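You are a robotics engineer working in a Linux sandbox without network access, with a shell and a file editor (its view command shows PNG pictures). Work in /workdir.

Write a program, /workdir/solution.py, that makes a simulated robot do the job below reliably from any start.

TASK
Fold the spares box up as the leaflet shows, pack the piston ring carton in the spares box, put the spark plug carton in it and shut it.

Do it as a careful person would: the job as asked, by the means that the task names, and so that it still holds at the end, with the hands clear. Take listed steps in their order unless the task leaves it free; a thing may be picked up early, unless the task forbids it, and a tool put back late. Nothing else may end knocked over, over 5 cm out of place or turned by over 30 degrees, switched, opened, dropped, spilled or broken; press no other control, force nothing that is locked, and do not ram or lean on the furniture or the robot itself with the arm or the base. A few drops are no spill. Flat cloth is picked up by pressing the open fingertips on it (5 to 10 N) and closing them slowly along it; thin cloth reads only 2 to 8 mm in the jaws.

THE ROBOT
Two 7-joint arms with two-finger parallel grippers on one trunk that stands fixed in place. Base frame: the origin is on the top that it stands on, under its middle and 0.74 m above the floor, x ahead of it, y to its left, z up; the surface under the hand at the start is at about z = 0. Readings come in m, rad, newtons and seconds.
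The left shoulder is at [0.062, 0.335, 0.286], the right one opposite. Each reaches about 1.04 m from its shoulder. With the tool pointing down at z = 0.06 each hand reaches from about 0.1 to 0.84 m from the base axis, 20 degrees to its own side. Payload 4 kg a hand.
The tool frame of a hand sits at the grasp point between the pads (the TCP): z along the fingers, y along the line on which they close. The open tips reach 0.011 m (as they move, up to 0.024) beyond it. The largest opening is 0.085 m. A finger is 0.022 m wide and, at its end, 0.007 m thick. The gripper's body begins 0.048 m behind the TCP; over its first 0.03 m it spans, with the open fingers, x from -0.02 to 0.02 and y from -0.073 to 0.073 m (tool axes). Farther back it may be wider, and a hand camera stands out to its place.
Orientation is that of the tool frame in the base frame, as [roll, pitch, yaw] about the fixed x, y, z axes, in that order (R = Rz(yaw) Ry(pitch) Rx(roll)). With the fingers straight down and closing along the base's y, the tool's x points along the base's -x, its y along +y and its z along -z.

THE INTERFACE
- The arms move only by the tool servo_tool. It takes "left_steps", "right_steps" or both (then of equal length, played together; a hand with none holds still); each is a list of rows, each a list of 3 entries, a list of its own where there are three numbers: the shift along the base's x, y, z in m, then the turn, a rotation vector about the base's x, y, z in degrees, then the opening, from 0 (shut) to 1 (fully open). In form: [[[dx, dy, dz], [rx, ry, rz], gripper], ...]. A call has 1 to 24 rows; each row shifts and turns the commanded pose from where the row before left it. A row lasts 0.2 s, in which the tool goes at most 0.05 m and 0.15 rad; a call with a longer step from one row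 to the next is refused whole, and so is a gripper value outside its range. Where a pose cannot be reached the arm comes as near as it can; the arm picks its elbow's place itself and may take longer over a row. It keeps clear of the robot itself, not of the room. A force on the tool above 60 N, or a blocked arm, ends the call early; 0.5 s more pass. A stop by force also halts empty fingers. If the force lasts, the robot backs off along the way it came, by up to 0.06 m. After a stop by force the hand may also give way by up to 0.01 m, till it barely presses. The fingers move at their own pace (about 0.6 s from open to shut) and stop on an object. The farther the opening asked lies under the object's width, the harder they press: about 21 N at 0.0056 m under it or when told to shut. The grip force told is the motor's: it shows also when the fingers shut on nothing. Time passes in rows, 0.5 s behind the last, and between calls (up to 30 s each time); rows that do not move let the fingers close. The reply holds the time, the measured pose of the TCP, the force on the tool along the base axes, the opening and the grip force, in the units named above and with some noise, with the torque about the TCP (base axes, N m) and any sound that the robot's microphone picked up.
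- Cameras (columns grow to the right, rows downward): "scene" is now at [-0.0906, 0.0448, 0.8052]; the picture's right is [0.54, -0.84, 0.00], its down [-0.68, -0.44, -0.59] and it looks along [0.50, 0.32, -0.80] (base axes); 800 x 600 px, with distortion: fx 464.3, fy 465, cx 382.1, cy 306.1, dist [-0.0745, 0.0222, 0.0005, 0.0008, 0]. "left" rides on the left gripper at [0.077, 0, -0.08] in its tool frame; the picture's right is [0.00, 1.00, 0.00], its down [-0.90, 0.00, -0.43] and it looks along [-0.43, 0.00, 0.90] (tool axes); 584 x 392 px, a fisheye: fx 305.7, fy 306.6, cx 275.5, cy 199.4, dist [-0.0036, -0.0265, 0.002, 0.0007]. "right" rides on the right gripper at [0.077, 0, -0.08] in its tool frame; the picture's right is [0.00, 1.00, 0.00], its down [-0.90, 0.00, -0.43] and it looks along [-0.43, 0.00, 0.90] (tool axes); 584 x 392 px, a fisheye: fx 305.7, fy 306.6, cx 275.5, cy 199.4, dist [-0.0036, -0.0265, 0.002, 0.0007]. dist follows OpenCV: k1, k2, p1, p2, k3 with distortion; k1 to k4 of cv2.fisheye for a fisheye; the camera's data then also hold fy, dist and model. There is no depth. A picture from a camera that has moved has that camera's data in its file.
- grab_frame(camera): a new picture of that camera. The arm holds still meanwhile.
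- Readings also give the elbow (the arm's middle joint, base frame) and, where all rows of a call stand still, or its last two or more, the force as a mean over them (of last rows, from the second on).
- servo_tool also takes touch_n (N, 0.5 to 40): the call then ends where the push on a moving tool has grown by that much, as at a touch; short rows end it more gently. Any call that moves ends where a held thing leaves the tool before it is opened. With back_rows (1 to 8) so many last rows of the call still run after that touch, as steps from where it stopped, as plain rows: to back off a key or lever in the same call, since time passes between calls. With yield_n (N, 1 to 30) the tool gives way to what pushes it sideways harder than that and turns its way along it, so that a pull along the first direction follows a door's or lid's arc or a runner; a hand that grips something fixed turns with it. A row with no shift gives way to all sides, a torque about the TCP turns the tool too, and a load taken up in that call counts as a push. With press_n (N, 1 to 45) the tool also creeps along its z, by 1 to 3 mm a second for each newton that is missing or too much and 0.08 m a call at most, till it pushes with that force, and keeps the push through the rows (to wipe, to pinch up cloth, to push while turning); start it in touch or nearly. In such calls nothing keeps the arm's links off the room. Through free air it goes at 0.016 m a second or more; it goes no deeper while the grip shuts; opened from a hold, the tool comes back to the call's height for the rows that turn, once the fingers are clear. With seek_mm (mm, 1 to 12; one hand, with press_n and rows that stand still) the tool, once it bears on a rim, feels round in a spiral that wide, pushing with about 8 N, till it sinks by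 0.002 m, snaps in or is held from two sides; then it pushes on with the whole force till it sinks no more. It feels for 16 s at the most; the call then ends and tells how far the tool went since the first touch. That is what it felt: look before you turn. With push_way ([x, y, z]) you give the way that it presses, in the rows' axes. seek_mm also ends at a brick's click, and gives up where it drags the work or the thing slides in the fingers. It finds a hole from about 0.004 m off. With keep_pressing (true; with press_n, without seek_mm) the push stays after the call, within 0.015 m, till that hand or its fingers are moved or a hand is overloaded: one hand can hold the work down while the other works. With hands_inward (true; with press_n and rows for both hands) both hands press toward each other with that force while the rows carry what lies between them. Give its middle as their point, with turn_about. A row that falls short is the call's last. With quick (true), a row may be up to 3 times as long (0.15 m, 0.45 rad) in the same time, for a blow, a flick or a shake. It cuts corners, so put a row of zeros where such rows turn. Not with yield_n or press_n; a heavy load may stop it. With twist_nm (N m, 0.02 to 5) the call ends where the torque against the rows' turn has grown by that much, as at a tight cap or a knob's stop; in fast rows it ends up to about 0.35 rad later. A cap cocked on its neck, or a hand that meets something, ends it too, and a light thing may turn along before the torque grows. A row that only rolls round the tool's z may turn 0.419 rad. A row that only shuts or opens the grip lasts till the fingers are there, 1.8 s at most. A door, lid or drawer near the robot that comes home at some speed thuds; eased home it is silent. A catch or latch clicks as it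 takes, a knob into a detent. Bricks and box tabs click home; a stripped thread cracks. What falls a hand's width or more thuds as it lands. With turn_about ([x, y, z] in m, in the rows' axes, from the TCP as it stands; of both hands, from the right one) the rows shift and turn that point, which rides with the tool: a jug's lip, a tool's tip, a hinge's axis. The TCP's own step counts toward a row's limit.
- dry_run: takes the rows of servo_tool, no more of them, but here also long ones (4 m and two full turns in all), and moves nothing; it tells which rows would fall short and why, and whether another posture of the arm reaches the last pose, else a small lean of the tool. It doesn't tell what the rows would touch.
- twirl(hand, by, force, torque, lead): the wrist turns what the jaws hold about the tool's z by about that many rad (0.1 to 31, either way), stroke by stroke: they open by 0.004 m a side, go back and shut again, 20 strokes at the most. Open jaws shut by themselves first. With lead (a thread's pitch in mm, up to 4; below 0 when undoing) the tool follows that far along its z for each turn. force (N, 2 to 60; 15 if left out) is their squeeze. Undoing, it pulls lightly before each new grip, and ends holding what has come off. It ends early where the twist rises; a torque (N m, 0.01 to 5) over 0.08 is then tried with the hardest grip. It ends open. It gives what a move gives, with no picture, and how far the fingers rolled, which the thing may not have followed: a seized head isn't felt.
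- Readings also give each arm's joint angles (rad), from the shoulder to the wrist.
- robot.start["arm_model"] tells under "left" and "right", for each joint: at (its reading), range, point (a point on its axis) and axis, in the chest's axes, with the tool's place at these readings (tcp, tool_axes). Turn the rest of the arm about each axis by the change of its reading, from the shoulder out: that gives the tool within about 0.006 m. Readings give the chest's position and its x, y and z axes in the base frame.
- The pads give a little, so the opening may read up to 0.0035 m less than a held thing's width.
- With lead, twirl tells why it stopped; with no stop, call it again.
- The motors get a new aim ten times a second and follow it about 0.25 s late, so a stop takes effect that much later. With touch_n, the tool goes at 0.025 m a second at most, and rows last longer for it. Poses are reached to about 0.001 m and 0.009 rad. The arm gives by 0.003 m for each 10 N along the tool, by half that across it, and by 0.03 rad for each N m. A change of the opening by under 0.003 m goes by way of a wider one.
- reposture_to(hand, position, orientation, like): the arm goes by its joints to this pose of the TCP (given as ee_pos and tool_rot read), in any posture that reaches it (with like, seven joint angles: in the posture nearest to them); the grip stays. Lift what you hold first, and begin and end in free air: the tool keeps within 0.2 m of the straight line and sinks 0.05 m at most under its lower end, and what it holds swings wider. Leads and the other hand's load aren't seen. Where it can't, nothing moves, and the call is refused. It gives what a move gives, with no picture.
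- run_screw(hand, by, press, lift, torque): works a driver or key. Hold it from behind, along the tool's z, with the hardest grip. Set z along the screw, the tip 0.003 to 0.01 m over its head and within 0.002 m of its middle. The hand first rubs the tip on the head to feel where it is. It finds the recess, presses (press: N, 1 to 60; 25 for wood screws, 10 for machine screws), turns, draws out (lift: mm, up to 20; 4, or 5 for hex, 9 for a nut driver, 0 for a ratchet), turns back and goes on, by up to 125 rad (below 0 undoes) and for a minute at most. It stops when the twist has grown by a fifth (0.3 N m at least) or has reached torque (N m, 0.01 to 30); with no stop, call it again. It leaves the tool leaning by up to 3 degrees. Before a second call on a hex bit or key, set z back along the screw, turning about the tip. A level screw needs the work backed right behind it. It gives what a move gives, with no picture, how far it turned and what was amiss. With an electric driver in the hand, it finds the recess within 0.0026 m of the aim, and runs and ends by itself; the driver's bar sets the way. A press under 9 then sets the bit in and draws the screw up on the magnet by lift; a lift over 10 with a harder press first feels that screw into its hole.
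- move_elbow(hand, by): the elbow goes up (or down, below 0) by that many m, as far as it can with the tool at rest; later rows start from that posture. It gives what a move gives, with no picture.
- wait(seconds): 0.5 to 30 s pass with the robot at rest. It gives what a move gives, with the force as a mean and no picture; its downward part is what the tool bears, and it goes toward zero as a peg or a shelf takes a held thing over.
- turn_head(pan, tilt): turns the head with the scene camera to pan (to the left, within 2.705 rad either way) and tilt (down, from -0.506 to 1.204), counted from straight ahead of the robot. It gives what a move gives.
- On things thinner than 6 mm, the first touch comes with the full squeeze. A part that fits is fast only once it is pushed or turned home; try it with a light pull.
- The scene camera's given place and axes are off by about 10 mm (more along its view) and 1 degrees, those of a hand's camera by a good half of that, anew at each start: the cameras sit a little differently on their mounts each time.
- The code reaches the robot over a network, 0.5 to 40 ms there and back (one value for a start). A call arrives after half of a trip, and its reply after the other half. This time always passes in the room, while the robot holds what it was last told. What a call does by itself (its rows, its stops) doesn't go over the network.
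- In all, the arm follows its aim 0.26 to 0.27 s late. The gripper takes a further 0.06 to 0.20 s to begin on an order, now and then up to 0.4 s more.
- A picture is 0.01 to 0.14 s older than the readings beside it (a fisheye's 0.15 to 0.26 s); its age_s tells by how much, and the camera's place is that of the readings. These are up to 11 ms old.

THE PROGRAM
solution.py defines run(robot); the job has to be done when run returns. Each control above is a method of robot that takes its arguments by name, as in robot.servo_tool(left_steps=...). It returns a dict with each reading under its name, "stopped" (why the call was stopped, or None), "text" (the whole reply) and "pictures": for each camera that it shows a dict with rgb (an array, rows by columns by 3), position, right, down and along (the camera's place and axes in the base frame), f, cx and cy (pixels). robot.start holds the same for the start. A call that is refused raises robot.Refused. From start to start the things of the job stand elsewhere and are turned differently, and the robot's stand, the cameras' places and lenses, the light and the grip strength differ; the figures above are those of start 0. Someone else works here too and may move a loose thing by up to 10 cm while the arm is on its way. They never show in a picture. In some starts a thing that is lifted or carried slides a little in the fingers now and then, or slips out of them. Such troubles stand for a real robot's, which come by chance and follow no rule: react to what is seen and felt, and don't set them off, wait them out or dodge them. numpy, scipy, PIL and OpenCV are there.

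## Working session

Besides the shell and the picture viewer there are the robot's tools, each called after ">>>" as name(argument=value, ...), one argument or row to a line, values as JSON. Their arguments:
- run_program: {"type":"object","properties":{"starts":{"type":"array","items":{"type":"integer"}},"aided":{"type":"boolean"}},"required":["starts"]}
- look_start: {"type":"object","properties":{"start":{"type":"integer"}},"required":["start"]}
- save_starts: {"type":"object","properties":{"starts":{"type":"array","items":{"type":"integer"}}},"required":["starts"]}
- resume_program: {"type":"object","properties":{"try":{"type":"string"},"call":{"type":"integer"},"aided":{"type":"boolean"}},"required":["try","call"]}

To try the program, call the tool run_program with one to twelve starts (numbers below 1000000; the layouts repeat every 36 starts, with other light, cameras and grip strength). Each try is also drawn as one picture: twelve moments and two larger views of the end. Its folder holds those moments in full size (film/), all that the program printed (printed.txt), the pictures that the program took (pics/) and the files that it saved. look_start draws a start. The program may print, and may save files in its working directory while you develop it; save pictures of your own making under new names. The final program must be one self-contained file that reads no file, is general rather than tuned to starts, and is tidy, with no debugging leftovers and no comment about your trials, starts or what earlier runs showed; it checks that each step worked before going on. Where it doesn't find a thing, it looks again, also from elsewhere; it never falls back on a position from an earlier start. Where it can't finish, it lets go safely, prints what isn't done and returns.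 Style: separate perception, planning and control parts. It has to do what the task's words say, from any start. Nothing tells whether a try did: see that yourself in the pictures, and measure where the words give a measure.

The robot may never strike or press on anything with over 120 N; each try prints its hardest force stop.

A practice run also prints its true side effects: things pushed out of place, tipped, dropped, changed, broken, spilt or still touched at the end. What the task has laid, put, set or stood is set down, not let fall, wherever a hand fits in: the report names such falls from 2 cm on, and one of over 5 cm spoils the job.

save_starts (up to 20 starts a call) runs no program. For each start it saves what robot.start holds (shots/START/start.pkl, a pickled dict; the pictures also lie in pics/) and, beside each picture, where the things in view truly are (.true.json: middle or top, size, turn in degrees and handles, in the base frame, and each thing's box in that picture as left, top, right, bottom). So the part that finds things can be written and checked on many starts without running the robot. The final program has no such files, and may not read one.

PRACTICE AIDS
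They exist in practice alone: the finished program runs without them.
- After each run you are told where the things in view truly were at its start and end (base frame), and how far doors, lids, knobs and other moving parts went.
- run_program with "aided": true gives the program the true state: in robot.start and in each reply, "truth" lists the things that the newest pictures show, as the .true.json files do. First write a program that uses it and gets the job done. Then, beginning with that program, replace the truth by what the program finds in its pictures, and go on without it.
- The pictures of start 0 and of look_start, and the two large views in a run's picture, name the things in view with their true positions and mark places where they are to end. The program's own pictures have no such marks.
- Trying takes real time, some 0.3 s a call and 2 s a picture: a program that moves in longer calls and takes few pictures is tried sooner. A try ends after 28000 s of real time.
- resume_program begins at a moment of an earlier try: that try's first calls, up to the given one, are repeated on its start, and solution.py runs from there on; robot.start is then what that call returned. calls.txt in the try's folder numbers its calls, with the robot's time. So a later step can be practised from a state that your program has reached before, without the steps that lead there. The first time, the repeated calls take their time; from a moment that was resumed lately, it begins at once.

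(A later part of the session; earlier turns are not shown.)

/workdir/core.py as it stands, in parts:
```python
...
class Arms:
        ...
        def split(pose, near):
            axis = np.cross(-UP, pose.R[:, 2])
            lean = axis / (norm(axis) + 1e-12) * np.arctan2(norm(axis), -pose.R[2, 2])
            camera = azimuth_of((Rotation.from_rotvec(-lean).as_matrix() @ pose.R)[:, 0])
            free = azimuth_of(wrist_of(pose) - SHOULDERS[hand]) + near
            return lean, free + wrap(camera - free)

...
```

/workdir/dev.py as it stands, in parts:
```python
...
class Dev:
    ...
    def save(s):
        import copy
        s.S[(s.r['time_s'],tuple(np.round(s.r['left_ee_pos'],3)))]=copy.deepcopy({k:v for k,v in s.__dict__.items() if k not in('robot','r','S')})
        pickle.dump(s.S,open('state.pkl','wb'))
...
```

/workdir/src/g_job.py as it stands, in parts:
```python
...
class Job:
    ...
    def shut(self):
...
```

```bash
cd /workdir; cat > mont.py <<'E'
import sys,glob
from PIL import Image, ImageDraw
def montage(files,out,cols=4,w=390,labels=None):
    ims=[Image.open(f).convert('RGB') for f in files]
    h=int(w*ims[0].height/ims[0].width)
    rows=(len(ims)+cols-1)//cols
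    M=Image.new('RGB',(cols*w,rows*h))
    d=ImageDraw.Draw(M)
    for i,(im,f) in enumerate(zip(ims,files)):
        M.paste(im.resize((w,h),Image.LANCZOS),((i%cols)*w,(i//cols)*h))
        d.text(((i%cols)*w+3,(i//cols)*h+3),labels[i] if labels else f.split('runs/')[-1],fill=(255,255,0))
    M.save(out)
if __name__=='__main__':
    run,a,b=sys.argv[1],int(sys.argv[2]),int(sys.argv[3])
    fs=sorted(glob.glob(f'runs/{run}/pics/*_left.png'))
    montage(fs[a:b or None],sys.argv[4])
E
python3 mont.py 070_start1112 -20 0 /tmp/m1112.png; python3 mont.py 070_start1109 -12 0 /tmp/m1109.png
python3 - <<'E'
import glob,sys
sys.path.insert(0,'/workdir')
from mont import montage
ds=sorted(glob.glob('/workdir/runs/070_*'))
montage([sorted(glob.glob(d+'/pics/*_left.png'))[-2] for d in ds],'/tmp/packed.png')
montage([sorted(glob.glob(d+'/pics/*_left.png'))[-1] for d in ds],'/tmp/shut.png')
E
```

```text
(no output)
```

View /tmp/packed.png

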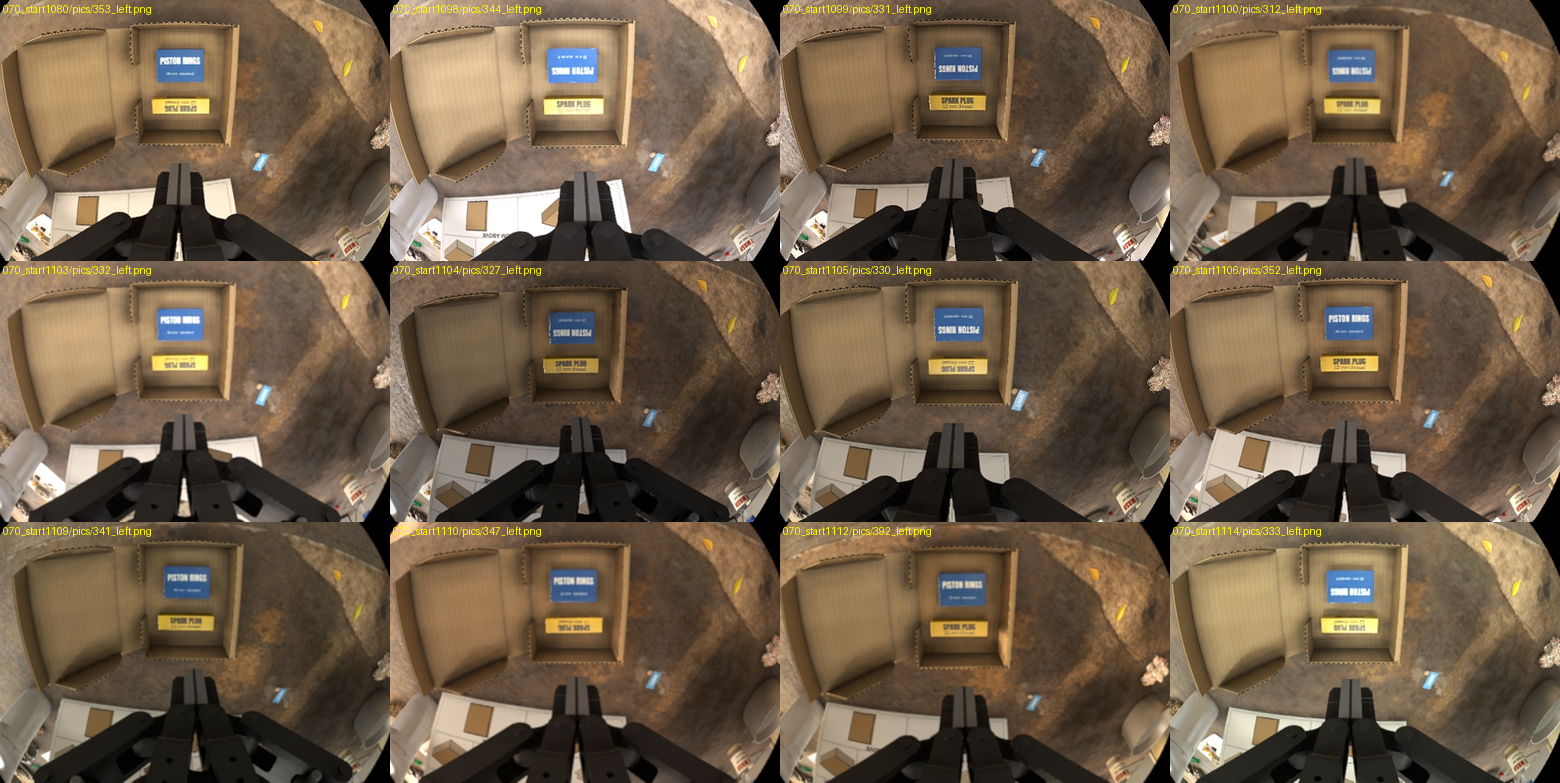

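View /tmp/shut.png

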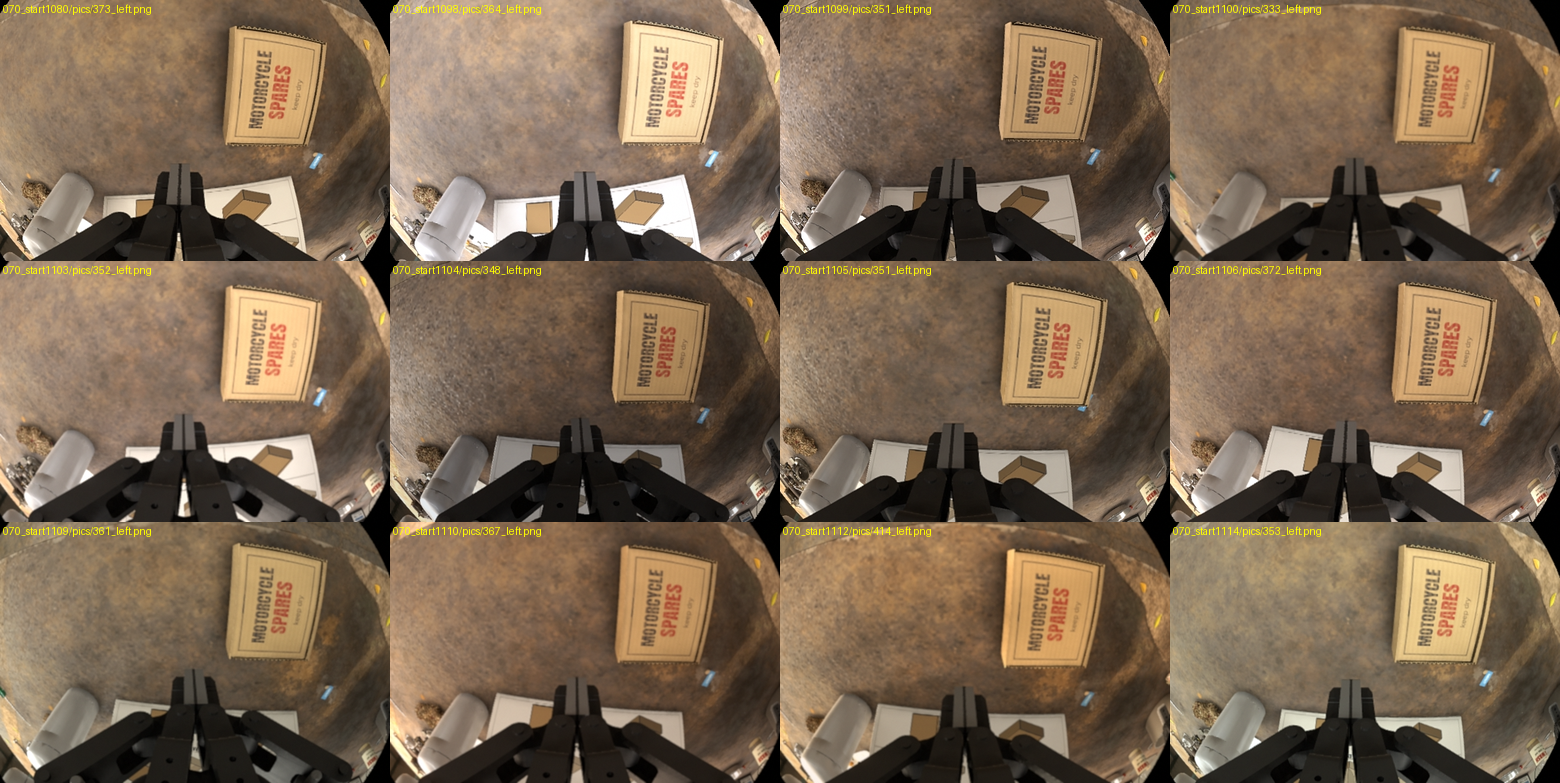

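View /tmp/m1112.png

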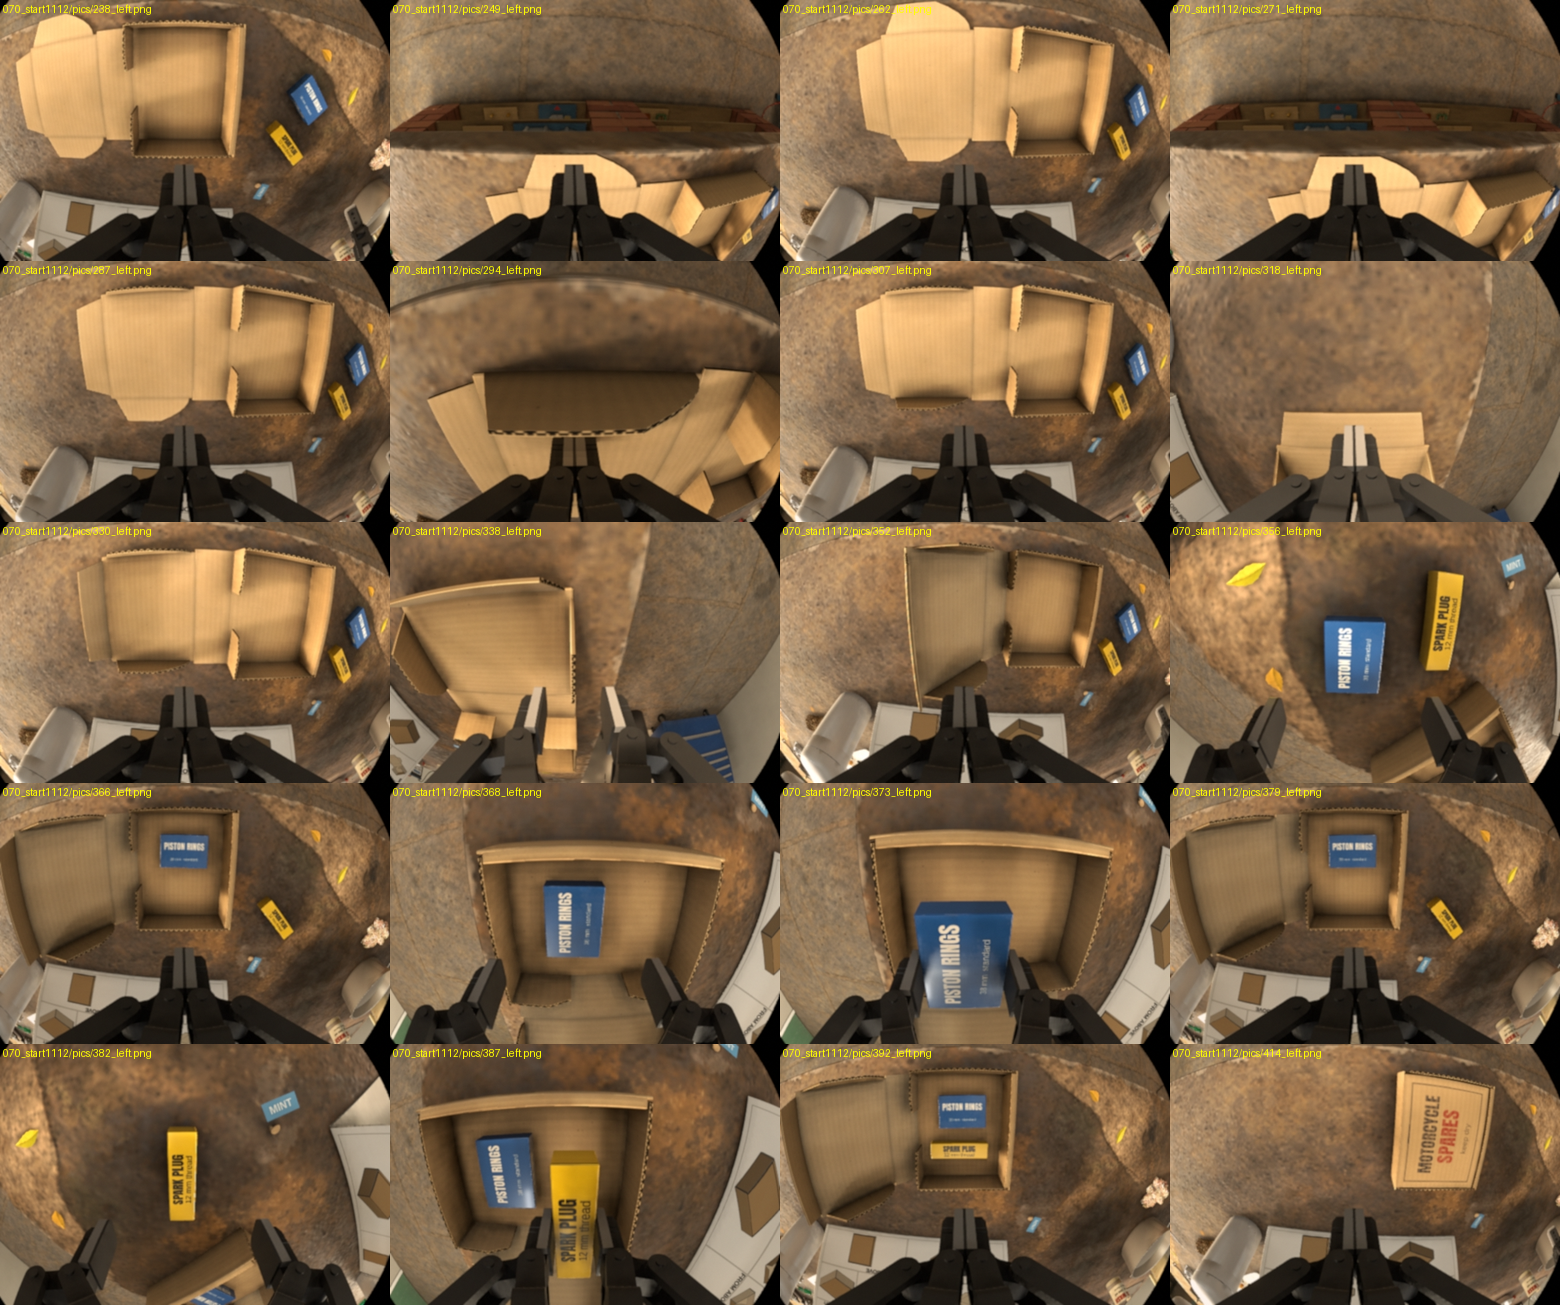

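View /tmp/m1109.png

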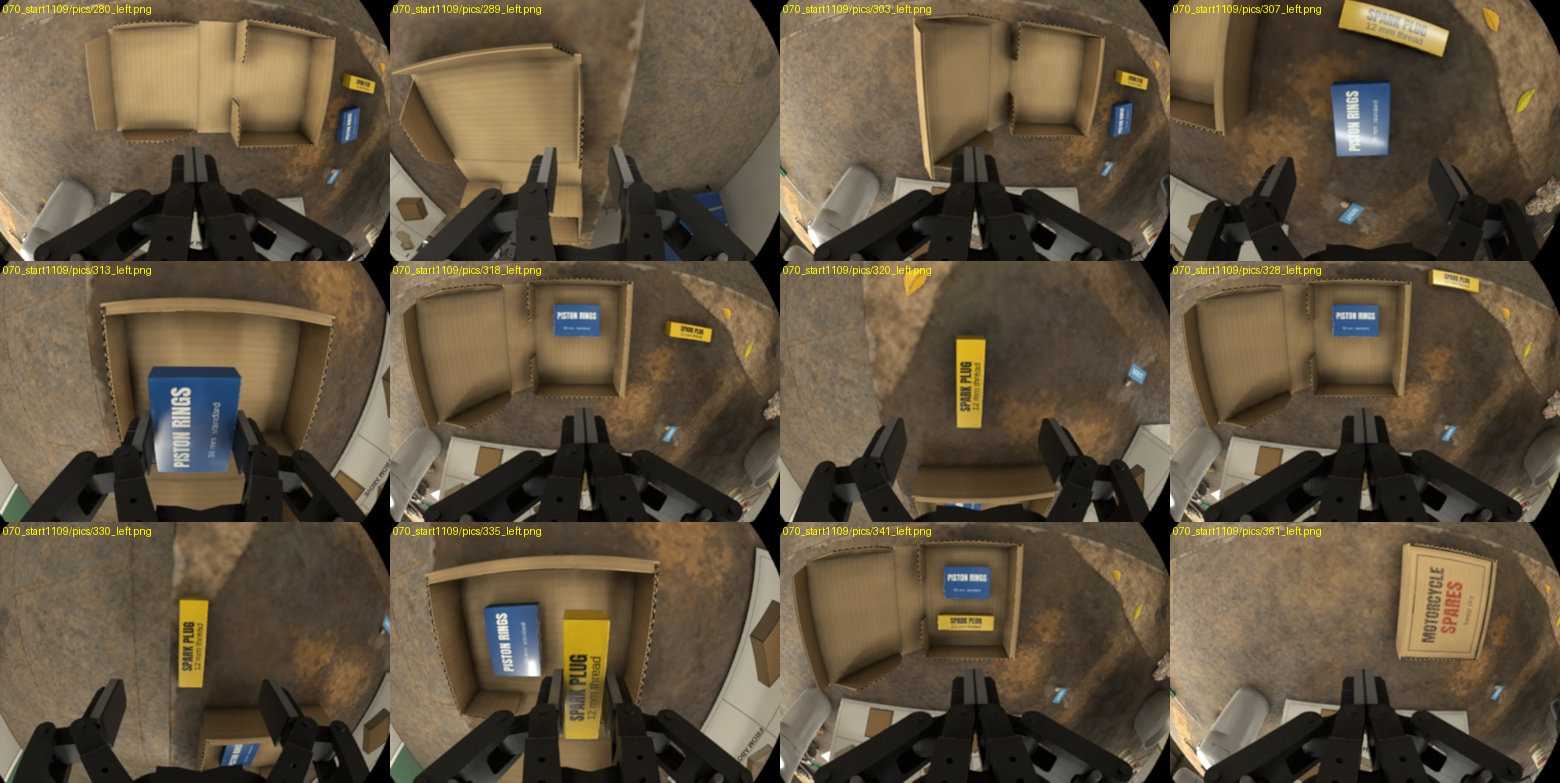

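>>> run_program(
  starts=[1117,1118,1119,1120,1121,1124,1125,1126,1127,1128,1131,1156],
)

```text
start 1117: the program ran to its end; ended at 741 s after 324 calls; force stops 0; side effects: none; picture: runs/071_start1117/film.png
truly, at the start (base frame, m): spares box middle [0.357, 0.349, 0.002], turned 25.0 degrees; piston ring carton middle [0.646, 0.186, 0.009], turned -125.0 degrees; spares box inside top [0.356, 0.35, 0.003], turned 25.0 degrees; spark plug carton middle [0.504, 0.167, 0.011], turned -115.0 degrees; box leaflet middle [0.219, 0.036, 0.133], turned 139.0 degrees; spares box right back ear middle [0.419, 0.483, 0.002], turned to 0.0 degrees (shut 90.0, open 0.0); spares box right side middle [0.459, 0.395, 0.002], turned to -0.0 degrees (shut 90.0, open 0.0); spares box right lid wing middle [0.369, 0.566, 0.002], turned to 0.0 degrees (shut 90.0, open 0.0); spares box back wall middle [0.317, 0.437, 0.002], turned to -0.0 degrees (shut 90.0, open 0.0); spares box lid middle [0.278, 0.521, 0.002], turned to -0.0 degrees (shut 90.0, open 0.0); pebble middle [0.52, -0.042, 0.002], turned -175.0 degrees; spares box right front ear middle [0.499, 0.307, 0.002], turned to -0.0 degrees (shut 90.0, open 0.0); sweet wrapper middle [0.514, -0.065, 0.0], its own corners [[0.527, -0.048, 0.0], [0.492, -0.067, 0.0], [0.5, -0.082, 0.0], [0.535, -0.064, 0.0]], 100% lying open; spares box inner wall middle [0.421, 0.208, 0.002], turned to -0.0 degrees (shut 90.0, open 0.0); spares box front wall middle [0.397, 0.26, 0.002], turned to -0.0 degrees (shut 90.0, open 0.0); spares box lid flap middle [0.242, 0.601, 0.002], turned to 0.0 degrees (shut 90.0, open 0.0)
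truly, at the end (base frame, m): spares box inside top [0.514, 0.225, 0.003], turned 44.0 degrees; pebble middle [0.52, -0.042, 0.002], turned -175.0 degrees; sweet wrapper middle [0.514, -0.065, 0.0], its own corners [[0.527, -0.048, 0.0], [0.492, -0.067, 0.0], [0.5, -0.082, 0.0], [0.535, -0.064, 0.0]], 100% lying open; spares box back wall middle [0.464, 0.275, 0.027], turned to 87.6 degrees (shut 90.0, open 0.0); spares box left back ear middle [0.426, 0.231, 0.027], turned to 89.7 degrees (shut 90.0, open 0.0); spares box lid middle [0.51, 0.228, 0.052], turned to 92.8 degrees (shut 90.0, open 0.0); spares box wall top middle [0.563, 0.174, 0.053], turned to 80.7 degrees (shut 90.0, open 0.0); spares box left lid wing middle [0.454, 0.169, 0.033], turned to 91.4 degrees (shut 90.0, open 0.0); fallen leaf middle [0.785, -0.036, 0.002], turned 18.0 degrees; spares box front wall middle [0.565, 0.172, 0.027], turned to 89.5 degrees (shut 90.0, open 0.0); spares box left side middle [0.453, 0.163, 0.027], turned to 89.3 degrees (shut 90.0, open 0.0); spares box inner wall middle [0.56, 0.177, 0.028], turned to 98.4 degrees (shut 90.0, open 0.0); spares box right lid wing middle [0.571, 0.284, 0.033], turned to 88.9 degrees (shut 90.0, open 0.0); spares box lid flap middle [0.557, 0.18, 0.031], turned to 86.9 degrees (shut 90.0, open 0.0); fallen leaf middle [0.768, 0.073, 0.002], turned 100.0 degrees; spares box right side middle [0.577, 0.284, 0.027], turned to 89.7 degrees (shut 90.0, open 0.0)
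truly, parts that move: spares box right back ear turns from 90 (shut) to 0 (open) degrees: 0 at the start, -23.5 to 165.1 on the way, 89.5 at the end; spares box right side turns from 90 (shut) to 0 (open) degrees: -0 at the start, -0 to 144.7 on the way, 89.7 at the end; spares box right lid wing turns from 90 (shut) to 0 (open) degrees: 0 at the start, 0 to 150.9 on the way, 88.9 at the end; spares box back wall turns from 90 (shut) to 0 (open) degrees: -0 at the start, -0.1 to 90.5 on the way, 87.6 at the end; spares box lid turns from 90 (shut) to 0 (open) degrees: -0 at the start, -0.7 to 92.8 on the way, 92.8 at the end; spares box right front ear turns from 90 (shut) to 0 (open) degrees: -0 at the start, -23.5 to 169.3 on the way, 89.6 at the end; spares box inner wall turns from 90 (shut) to 0 (open) degrees: -0 at the start, -0.4 to 108.9 on the way, 98.4 at the end; spares box front wall turns from 90 (shut) to 0 (open) degrees: -0 at the start, -0 to 90.7 on the way, 89.5 at the end
The spares box is folded, packed and shut.

start 1118: the program ran to its end; ended at 702 s after 307 calls; force stops 0; side effects: none; picture: runs/071_start1118/film.png
truly, at the start (base frame, m): spares box middle [0.365, 0.336, 0.002], turned 46.0 degrees; piston ring carton middle [0.573, 0.041, 0.009], turned -67.0 degrees; spares box inside top [0.364, 0.337, 0.003], turned 46.0 degrees; spark plug carton middle [0.635, 0.2, 0.011], turned -106.0 degrees; bottle cap middle [0.587, -0.615, 0.194], turned 135.0 degrees; solvent bottle middle [0.587, -0.615, 0.099], turned 135.0 degrees; spares box right side middle [0.444, 0.416, 0.002], turned to -0.0 degrees (shut 90.0, open 0.0); spares box right back ear middle [0.374, 0.484, 0.002], turned to 0.0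 degrees (shut 90.0, open 0.0); spares box right front ear middle [0.513, 0.348, 0.002], turned to -0.0 degrees (shut 90.0, open 0.0); wash pan middle [0.75, -0.453, 0.051], turned 135.0 degrees; spares box back wall middle [0.296, 0.404, 0.002], turned to -0.0 degrees (shut 90.0, open 0.0); spares box right lid wing middle [0.298, 0.543, 0.002], turned to 0.0 degrees (shut 90.0, open 0.0); spares box front wall middle [0.435, 0.268, 0.002], turned to -0.0 degrees (shut 90.0, open 0.0); spares box lid middle [0.23, 0.468, 0.002], turned to 0.0 degrees (shut 90.0, open 0.0); spares box wall top middle [0.456, 0.248, 0.002], turned to -0.0 degrees (shut 90.0, open 0.0); spares box inner wall middle [0.476, 0.228, 0.002], turned to -0.0 degrees (shut 90.0, open 0.0)
truly, at the end (base frame, m): spares box middle [0.516, 0.222, 0.002], turned 45.0 degrees; spares box inside top [0.515, 0.223, 0.003], turned 45.0 degrees; pebble middle [0.52, -0.042, 0.002], turned -175.0 degrees; sweet wrapper middle [0.514, -0.065, 0.0], its own corners [[0.527, -0.048, 0.0], [0.492, -0.067, 0.0], [0.5, -0.082, 0.0], [0.535, -0.064, 0.0]], 100% lying open; spares box back wall middle [0.464, 0.274, 0.027], turned to 87.5 degrees (shut 90.0, open 0.0); spares box lid middle [0.511, 0.227, 0.053], turned to 92.0 degrees (shut 90.0, open 0.0); spares box left back ear middle [0.426, 0.229, 0.027], turned to 89.4 degrees (shut 90.0, open 0.0); spares box wall top middle [0.565, 0.174, 0.053], turned to 80.8 degrees (shut 90.0, open 0.0); spares box left lid wing middle [0.456, 0.167, 0.034], turned to 91.9 degrees (shut 90.0, open 0.0); fallen leaf middle [0.785, -0.036, 0.002], turned 18.0 degrees; spares box front wall middle [0.567, 0.172, 0.027], turned to 89.5 degrees (shut 90.0, open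 0.0); spares box right lid wing middle [0.571, 0.284, 0.034], turned to 88.1 degrees (shut 90.0, open 0.0); spares box left side middle [0.455, 0.161, 0.027], turned to 89.6 degrees (shut 90.0, open 0.0); spares box inner wall middle [0.562, 0.177, 0.028], turned to 98.3 degrees (shut 90.0, open 0.0); spares box lid flap middle [0.559, 0.18, 0.033], turned to 87.7 degrees (shut 90.0, open 0.0); fallen leaf middle [0.768, 0.073, 0.002], turned 100.0 degrees
truly, parts that move: spares box right side turns from 90 (shut) to 0 (open) degrees: -0 at the start, -0 to 143.7 on the way, 89.4 at the end; spares box right back ear turns from 90 (shut) to 0 (open) degrees: 0 at the start, -20.8 to 166 on the way, 89.4 at the end; spares box right front ear turns from 90 (shut) to 0 (open) degrees: -0 at the start, -20.9 to 166.6 on the way, 89.6 at the end; spares box back wall turns from 90 (shut) to 0 (open) degrees: -0 at the start, -0.1 to 90.5 on the way, 87.5 at the end; spares box right lid wing turns from 90 (shut) to 0 (open) degrees: 0 at the start, 0 to 149.8 on the way, 88.1 at the end; spares box front wall turns from 90 (shut) to 0 (open) degrees: -0 at the start, -0 to 90.6 on the way, 89.5 at the end; spares box lid turns from 90 (shut) to 0 (open) degrees: 0 at the start, -1.2 to 92 on the way, 92 at the end; spares box wall top turns from 90 (shut) to 0 (open) degrees: -0 at the start, -0 to 97.1 on the way, 80.8 at the end
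The spares box is folded, packed and shut.

start 1119: the program ran to its end; ended at 745 s after 325 calls; force stops 0; side effects: none; picture: runs/071_start1119/film.png
truly, at the start (base frame, m): spares box middle [0.261, 0.509, 0.002], turned 44.0 degrees; piston ring carton middle [0.518, 0.384, 0.009], turned 108.0 degrees; spares box inside top [0.26, 0.511, 0.003], turned 44.0 degrees; spark plug carton middle [0.619, 0.249, 0.011], turned -9.0 degrees; box leaflet middle [0.232, 0.059, 0.133], turned 137.0 degrees; sweet wrapper middle [0.514, 0.076, 0.0], its own corners [[0.527, 0.094, 0.0], [0.492, 0.075, 0.0], [0.5, 0.059, 0.0], [0.535, 0.078, 0.0]], 100% lying open; pebble middle [0.52, 0.099, 0.002], turned -175.0 degrees; spares box right front ear middle [0.41, 0.516, 0.002], turned to -0.0 degrees (shut 90.0, open 0.0); spares box inner wall middle [0.368, 0.397, 0.002], turned to -0.0 degrees (shut 90.0, open 0.0); spares box wall top middle [0.348, 0.418, 0.002], turned to -0.0 degrees (shut 90.0, open 0.0); spares box right side middle [0.343, 0.587, 0.002], turned to -0.0 degrees (shut 90.0, open 0.0); spares box front wall middle [0.328, 0.439, 0.002], turned to -0.0 degrees (shut 90.0, open 0.0); spares box right back ear middle [0.276, 0.657, 0.002], turned to 0.0 degrees (shut 90.0, open 0.0); spares box left front ear middle [0.247, 0.362, 0.002], turned to -0.0 degrees (shut 90.0, open 0.0); spares box back wall middle [0.194, 0.58, 0.002], turned to -0.0 degrees (shut 90.0, open 0.0); spares box left side middle [0.18, 0.432, 0.002], turned to -0.0 degrees (shut 90.0, open 0.0)
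truly, at the end (base frame, m): spares box middle [0.515, 0.221, 0.002], turned 45.0 degrees; spares box inside top [0.513, 0.222, 0.003], turned 45.0 degrees; sweet wrapper middle [0.514, 0.076, 0.0], its own corners [[0.527, 0.094, 0.0], [0.492, 0.075, 0.0], [0.5, 0.059, 0.0], [0.535, 0.078, 0.0]], 100% lying open; spares box back wall middle [0.463, 0.272, 0.027], turned to 87.5 degrees (shut 90.0, open 0.0); spares box left back ear middle [0.425, 0.228, 0.027], turned to 89.4 degrees (shut 90.0, open 0.0); spares box lid middle [0.51, 0.226, 0.053], turned to 92.5 degrees (shut 90.0, open 0.0); pebble middle [0.52, 0.099, 0.002], turned -175.0 degrees; spares box wall top middle [0.563, 0.173, 0.053], turned to 81.1 degrees (shut 90.0, open 0.0); spares box left lid wing middle [0.454, 0.166, 0.033], turned to 90.2 degrees (shut 90.0, open 0.0); spares box front wall middle [0.566, 0.17, 0.027], turned to 89.5 degrees (shut 90.0, open 0.0); spares box inner wall middle [0.561, 0.175, 0.028], turned to 98.0 degrees (shut 90.0, open 0.0); spares box left side middle [0.453, 0.159, 0.027], turned to 89.3 degrees (shut 90.0, open 0.0); spares box lid flap middle [0.557, 0.179, 0.032], turned to 87.2 degrees (shut 90.0, open 0.0); spares box right lid wing middle [0.57, 0.282, 0.033], turned to 89.3 degrees (shut 90.0, open 0.0); spares box right side middle [0.576, 0.282, 0.027], turned to 89.7 degrees (shut 90.0, open 0.0); fallen leaf middle [0.785, 0.106, 0.002], turned 18.0 degrees
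truly, parts that move: spares box right front ear turns from 90 (shut) to 0 (open) degrees: -0 at the start, -25.3 to 168 on the way, 89.6 at the end; spares box inner wall turns from 90 (shut) to 0 (open) degrees: -0 at the start, -0.2 to 109.2 on the way, 98 at the end; spares box wall top turns from 90 (shut) to 0 (open) degrees: -0 at the start, -0 to 96.8 on the way, 81.1 at the end; spares box right side turns from 90 (shut) to 0 (open) degrees: -0 at the start, -0 to 145.3 on the way, 89.7 at the end; spares box front wall turns from 90 (shut) to 0 (open) degrees: -0 at the start, -0 to 90.6 on the way, 89.5 at the end; spares box right back ear turns from 90 (shut) to 0 (open) degrees: 0 at the start, -25.3 to 170.1 on the way, 89.4 at the end; spares box left front ear turns from 90 (shut) to 0 (open) degrees: -0 at the start, -24 to 165.2 on the way, 89.6 at the end; spares box back wall turns from 90 (shut) to 0 (open) degrees: -0 at the start, -0.3 to 90.5 on the way, 87.5 at the end
The spares box is folded, packed and shut.

start 1120: the program ran to its end; ended at 987 s after 401 calls; force stops 0; side effects: none; picture: runs/071_start1120/film.png
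truly, at the start (base frame, m): spares box middle [0.061, -0.174, 0.002], turned 179.0 degrees; piston ring carton middle [0.118, 0.08, 0.009], turned 126.0 degrees; spares box inside top [0.061, -0.176, 0.003], turned 179.0 degrees; spark plug carton middle [0.044, 0.241, 0.011], turned -25.0 degrees; idle screw middle [0.433, -0.502, 0.079], turned to 180.0 degrees (shut 0.0, open 540.0); pilot jet middle [0.445, -0.465, 0.083], turned -70.0 degrees; throttle lever middle [0.42, -0.493, 0.047], turned to -0.0 degrees (shut 0.0, open 75.0); float bowl middle [0.522, -0.646, 0.02], turned -48.0 degrees; box leaflet middle [0.351, 0.041, 0.133], turned -101.0 degrees; choke knob middle [0.398, -0.468, 0.054], slid to 0.0 (shut 0.0, open 0.013); fallen leaf middle [0.434, -0.702, 0.001], turned -120.0 degrees; stripped carburettor middle [0.443, -0.458, 0.046], turned -70.0 degrees; fallen leaf middle [0.502, -0.739, 0.001], turned -95.0 degrees; jet needle middle [0.52, -0.539, 0.001], turned -44.0 degrees; big screwdriver middle [0.256, -0.611, 0.013], turned 33.0 degrees; short screwdriver middle [0.615, -0.563, 0.01], turned -90.0 degrees
truly, at the end (base frame, m): spares box middle [0.513, 0.226, 0.002], turned 45.0 degrees; piston ring carton middle [0.529, 0.245, 0.012], turned 135.0 degrees; spares box inside top [0.511, 0.227, 0.003], turned 45.0 degrees; spark plug carton middle [0.044, 0.241, 0.011], turned -25.0 degrees; long screwdriver middle [0.84, 0.002, 0.009], turned -161.0 degrees; fallen leaf middle [0.841, -0.016, 0.001], turned -31.0 degrees; open spanner middle [0.915, -0.072, 0.002], turned -83.0 degrees; idle screw middle [0.433, -0.502, 0.079], turned to 180.0 degrees (shut 0.0, open 540.0); stripped carburettor middle [0.443, -0.458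, 0.046], turned -70.0 degrees; spares box wall top middle [0.561, 0.177, 0.053], turned to 80.7 degrees (shut 90.0, open 0.0); choke knob middle [0.398, -0.468, 0.054], slid to 0.0 (shut 0.0, open 0.013); twin float middle [0.504, -0.351, 0.009], turned -67.0 degrees; spares box front wall middle [0.563, 0.175, 0.027], turned to 89.5 degrees (shut 90.0, open 0.0); throttle lever middle [0.42, -0.493, 0.047], turned to -0.0 degrees (shut 0.0, open 75.0); spares box inner wall middle [0.558, 0.18, 0.028], turned to 98.4 degrees (shut 90.0, open 0.0); diaphragm cover middle [0.564, -0.341, 0.009], turned -80.0 degrees
truly, parts that move: idle screw turns from 0 (shut) to 540 (open) degrees: 180 at the start, 180 to 180 on the way, 180 at the end; throttle lever turns from 0 (shut) to 75 (open) degrees: -0 at the start, -0 to -0 on the way, -0 at the end; choke knob slides from 0 (shut) to 13 (open) mm: 0 at the start, 0 to 0 on the way, 0 at the end; spares box left front ear turns from 90 (shut) to 0 (open) degrees: -0 at the start, -22.3 to 167.6 on the way, 89.6 at the end; spares box left side turns from 90 (shut) to 0 (open) degrees: -0 at the start, -0 to 144.2 on the way, 89 at the end; spares box left back ear turns from 90 (shut) to 0 (open) degrees: 0 at the start, -22.2 to 168.5 on the way, 90 at the end; spares box left lid wing turns from 90 (shut) to 0 (open) degrees: 0 at the start, 0 to 154.8 on the way, 91.7 at the end; spares box back wall turns from 90 (shut) to 0 (open) degrees: -0 at the start, -0.2 to 90.5 on the way, 44.3 at the end
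Stopped, because the spark plug carton lies where no hand can get at it. Not done: packing the spark plug carton, shutting the lid, tidying up.

start 1121: the program ran to its end; ended at 729 s after 319 calls; force stops 0; side effects: none; picture: runs/071_start1121/film.png
truly, at the start (base frame, m): spares box middle [0.356, 0.316, 0.002], turned 39.0 degrees; piston ring carton middle [0.62, 0.001, 0.009], turned 28.0 degrees; spares box inside top [0.355, 0.318, 0.003], turned 39.0 degrees; spark plug carton middle [0.623, 0.193, 0.011], turned -118.0 degrees; bottle cap middle [0.587, -0.615, 0.194], turned 135.0 degrees; solvent bottle middle [0.587, -0.615, 0.099], turned 135.0 degrees; wash pan middle [0.75, -0.453, 0.051], turned 135.0 degrees; spares box right back ear middle [0.383, 0.462, 0.002], turned to 0.0 degrees (shut 90.0, open 0.0); spares box right side middle [0.443, 0.386, 0.002], turned to -0.0 degrees (shut 90.0, open 0.0); spares box right lid wing middle [0.315, 0.53, 0.002], turned to 0.0 degrees (shut 90.0, open 0.0); spares box back wall middle [0.295, 0.392, 0.002], turned to -0.0 degrees (shut 90.0, open 0.0); spares box right front ear middle [0.504, 0.31, 0.002], turned to -0.0 degrees (shut 90.0, open 0.0); spares box lid middle [0.238, 0.464, 0.002], turned to 0.0 degrees (shut 90.0, open 0.0); spares box front wall middle [0.416, 0.24, 0.002], turned to -0.0 degrees (shut 90.0, open 0.0); spares box lid flap middle [0.183, 0.533, 0.002], turned to 0.0 degrees (shut 90.0, open 0.0); spares box wall top middle [0.434, 0.218, 0.002], turned to -0.0 degrees (shut 90.0, open 0.0)
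truly, at the end (base frame, m): spares box middle [0.514, 0.224, 0.002], turned 45.0 degrees; pebble middle [0.52, -0.042, 0.002], turned -175.0 degrees; sweet wrapper middle [0.514, -0.065, 0.0], its own corners [[0.527, -0.048, 0.0], [0.492, -0.067, 0.0], [0.5, -0.082, 0.0], [0.535, -0.064, 0.0]], 100% lying open; spares box back wall middle [0.462, 0.275, 0.027], turned to 87.5 degrees (shut 90.0, open 0.0); spares box lid middle [0.509, 0.229, 0.053], turned to 91.9 degrees (shut 90.0, open 0.0); spares box left back ear middle [0.424, 0.231, 0.027], turned to 89.5 degrees (shut 90.0, open 0.0); spares box wall top middle [0.562, 0.175, 0.053], turned to 81.1 degrees (shut 90.0, open 0.0); spares box left lid wing middle [0.453, 0.168, 0.034], turned to 91.1 degrees (shut 90.0, open 0.0); fallen leaf middle [0.785, -0.036, 0.002], turned 18.0 degrees; spares box front wall middle [0.565, 0.173, 0.027], turned to 89.5 degrees (shut 90.0, open 0.0); spares box right lid wing middle [0.569, 0.284, 0.034], turned to 90.2 degrees (shut 90.0, open 0.0); spares box left side middle [0.452, 0.162, 0.027], turned to 89.2 degrees (shut 90.0, open 0.0); spares box inner wall middle [0.56, 0.178, 0.028], turned to 98.0 degrees (shut 90.0, open 0.0); spares box lid flap middle [0.556, 0.181, 0.033], turned to 87.7 degrees (shut 90.0, open 0.0); fallen leaf middle [0.768, 0.073, 0.002], turned 100.0 degrees; spares box right side middle [0.575, 0.285, 0.027], turned to 89.8 degrees (shut 90.0, open 0.0)
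truly, parts that move: spares box right back ear turns from 90 (shut) to 0 (open) degrees: 0 at the start, -19.2 to 167.6 on the way, 89.4 at the end; spares box right side turns from 90 (shut) to 0 (open) degrees: -0 at the start, -0 to 143.1 on the way, 89.8 at the end; spares box right lid wing turns from 90 (shut) to 0 (open) degrees: 0 at the start, 0 to 153.3 on the way, 90.2 at the end; spares box back wall turns from 90 (shut) to 0 (open) degrees: -0 at the start, -0.1 to 90.5 on the way, 87.5 at the end; spares box right front ear turns from 90 (shut) to 0 (open) degrees: -0 at the start, -19.2 to 169.1 on the way, 89.6 at the end; spares box lid turns from 90 (shut) to 0 (open) degrees: 0 at the start, -1.1 to 91.9 on the way, 91.9 at the end; spares box front wall turns from 90 (shut) to 0 (open) degrees: -0 at the start, -0 to 90.5 on the way, 89.5 at the end; spares box lid flap turns from 90 (shut) to 0 (open) degrees: 0 at the start, 0 to 107.8 on the way, 87.7 at the end
The spares box is folded, packed and shut.

start 1124: the program ran to its end; ended at 709 s after 309 calls; force stops 0; side effects: none; picture: runs/071_start1124/film.png
truly, at the start (base frame, m): spares box middle [0.333, 0.37, 0.002], turned 53.0 degrees; piston ring carton middle [0.598, 0.053, 0.009], turned -17.0 degrees; spares box inside top [0.331, 0.371, 0.003], turned 53.0 degrees; spark plug carton middle [0.608, 0.311, 0.011], turned 1.0 degrees; box leaflet middle [0.217, 0.077, 0.133], turned 120.0 degrees; spares box right side middle [0.401, 0.46, 0.002], turned to -0.0 degrees (shut 90.0, open 0.0); spares box right back ear middle [0.323, 0.518, 0.002], turned to 0.0 degrees (shut 90.0, open 0.0); spares box right front ear middle [0.478, 0.4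, 0.002], turned to -0.0 degrees (shut 90.0, open 0.0); pebble middle [0.52, 0.029, 0.002], turned -175.0 degrees; sweet wrapper middle [0.514, 0.006, 0.0], its own corners [[0.527, 0.023, 0.0], [0.492, 0.004, 0.0], [0.5, -0.012, 0.0], [0.535, 0.007, 0.0]], 100% lying open; spares box left front ear middle [0.342, 0.222, 0.002], turned to -0.0 degrees (shut 90.0, open 0.0); spares box back wall middle [0.255, 0.429, 0.002], turned to -0.0 degrees (shut 90.0, open 0.0); spares box right lid wing middle [0.241, 0.567, 0.002], turned to 0.0 degrees (shut 90.0, open 0.0); spares box front wall middle [0.41, 0.311, 0.002], turned to -0.0 degrees (shut 90.0, open 0.0); spares box wall top middle [0.433, 0.294, 0.002], turned to -0.0 degrees (shut 90.0, open 0.0); spares box inner wall middle [0.456, 0.277, 0.002], turned to -0.0 degrees (shut 90.0, open 0.0)
truly, at the end (base frame, m): spares box middle [0.515, 0.224, 0.002], turned 44.0 degrees; sweet wrapper middle [0.514, 0.006, 0.0], its own corners [[0.527, 0.023, 0.0], [0.492, 0.004, 0.0], [0.5, -0.012, 0.0], [0.535, 0.007, 0.0]], 100% lying open; pebble middle [0.52, 0.029, 0.002], turned -175.0 degrees; spares box back wall middle [0.465, 0.276, 0.027], turned to 87.4 degrees (shut 90.0, open 0.0); spares box lid middle [0.51, 0.229, 0.054], turned to 91.2 degrees (shut 90.0, open 0.0); spares box left back ear middle [0.426, 0.233, 0.027], turned to 89.4 degrees (shut 90.0, open 0.0); spares box wall top middle [0.563, 0.175, 0.053], turned to 81.1 degrees (shut 90.0, open 0.0); spares box left lid wing middle [0.454, 0.17, 0.035], turned to 90.3 degrees (shut 90.0, open 0.0); spares box front wall middle [0.565, 0.173, 0.027], turned to 89.5 degrees (shut 90.0, open 0.0); fallen leaf middle [0.785, 0.035, 0.002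], turned 18.0 degrees; spares box lid flap middle [0.557, 0.181, 0.035], turned to 88.3 degrees (shut 90.0, open 0.0); spares box left side middle [0.453, 0.164, 0.027], turned to 89.1 degrees (shut 90.0, open 0.0); spares box inner wall middle [0.56, 0.178, 0.028], turned to 98.0 degrees (shut 90.0, open 0.0); spares box right lid wing middle [0.572, 0.284, 0.035], turned to 88.3 degrees (shut 90.0, open 0.0); spares box right side middle [0.578, 0.284, 0.027], turned to 89.4 degrees (shut 90.0, open 0.0); spares box right front ear middle [0.604, 0.215, 0.027], turned to 89.6 degrees (shut 90.0, open 0.0)
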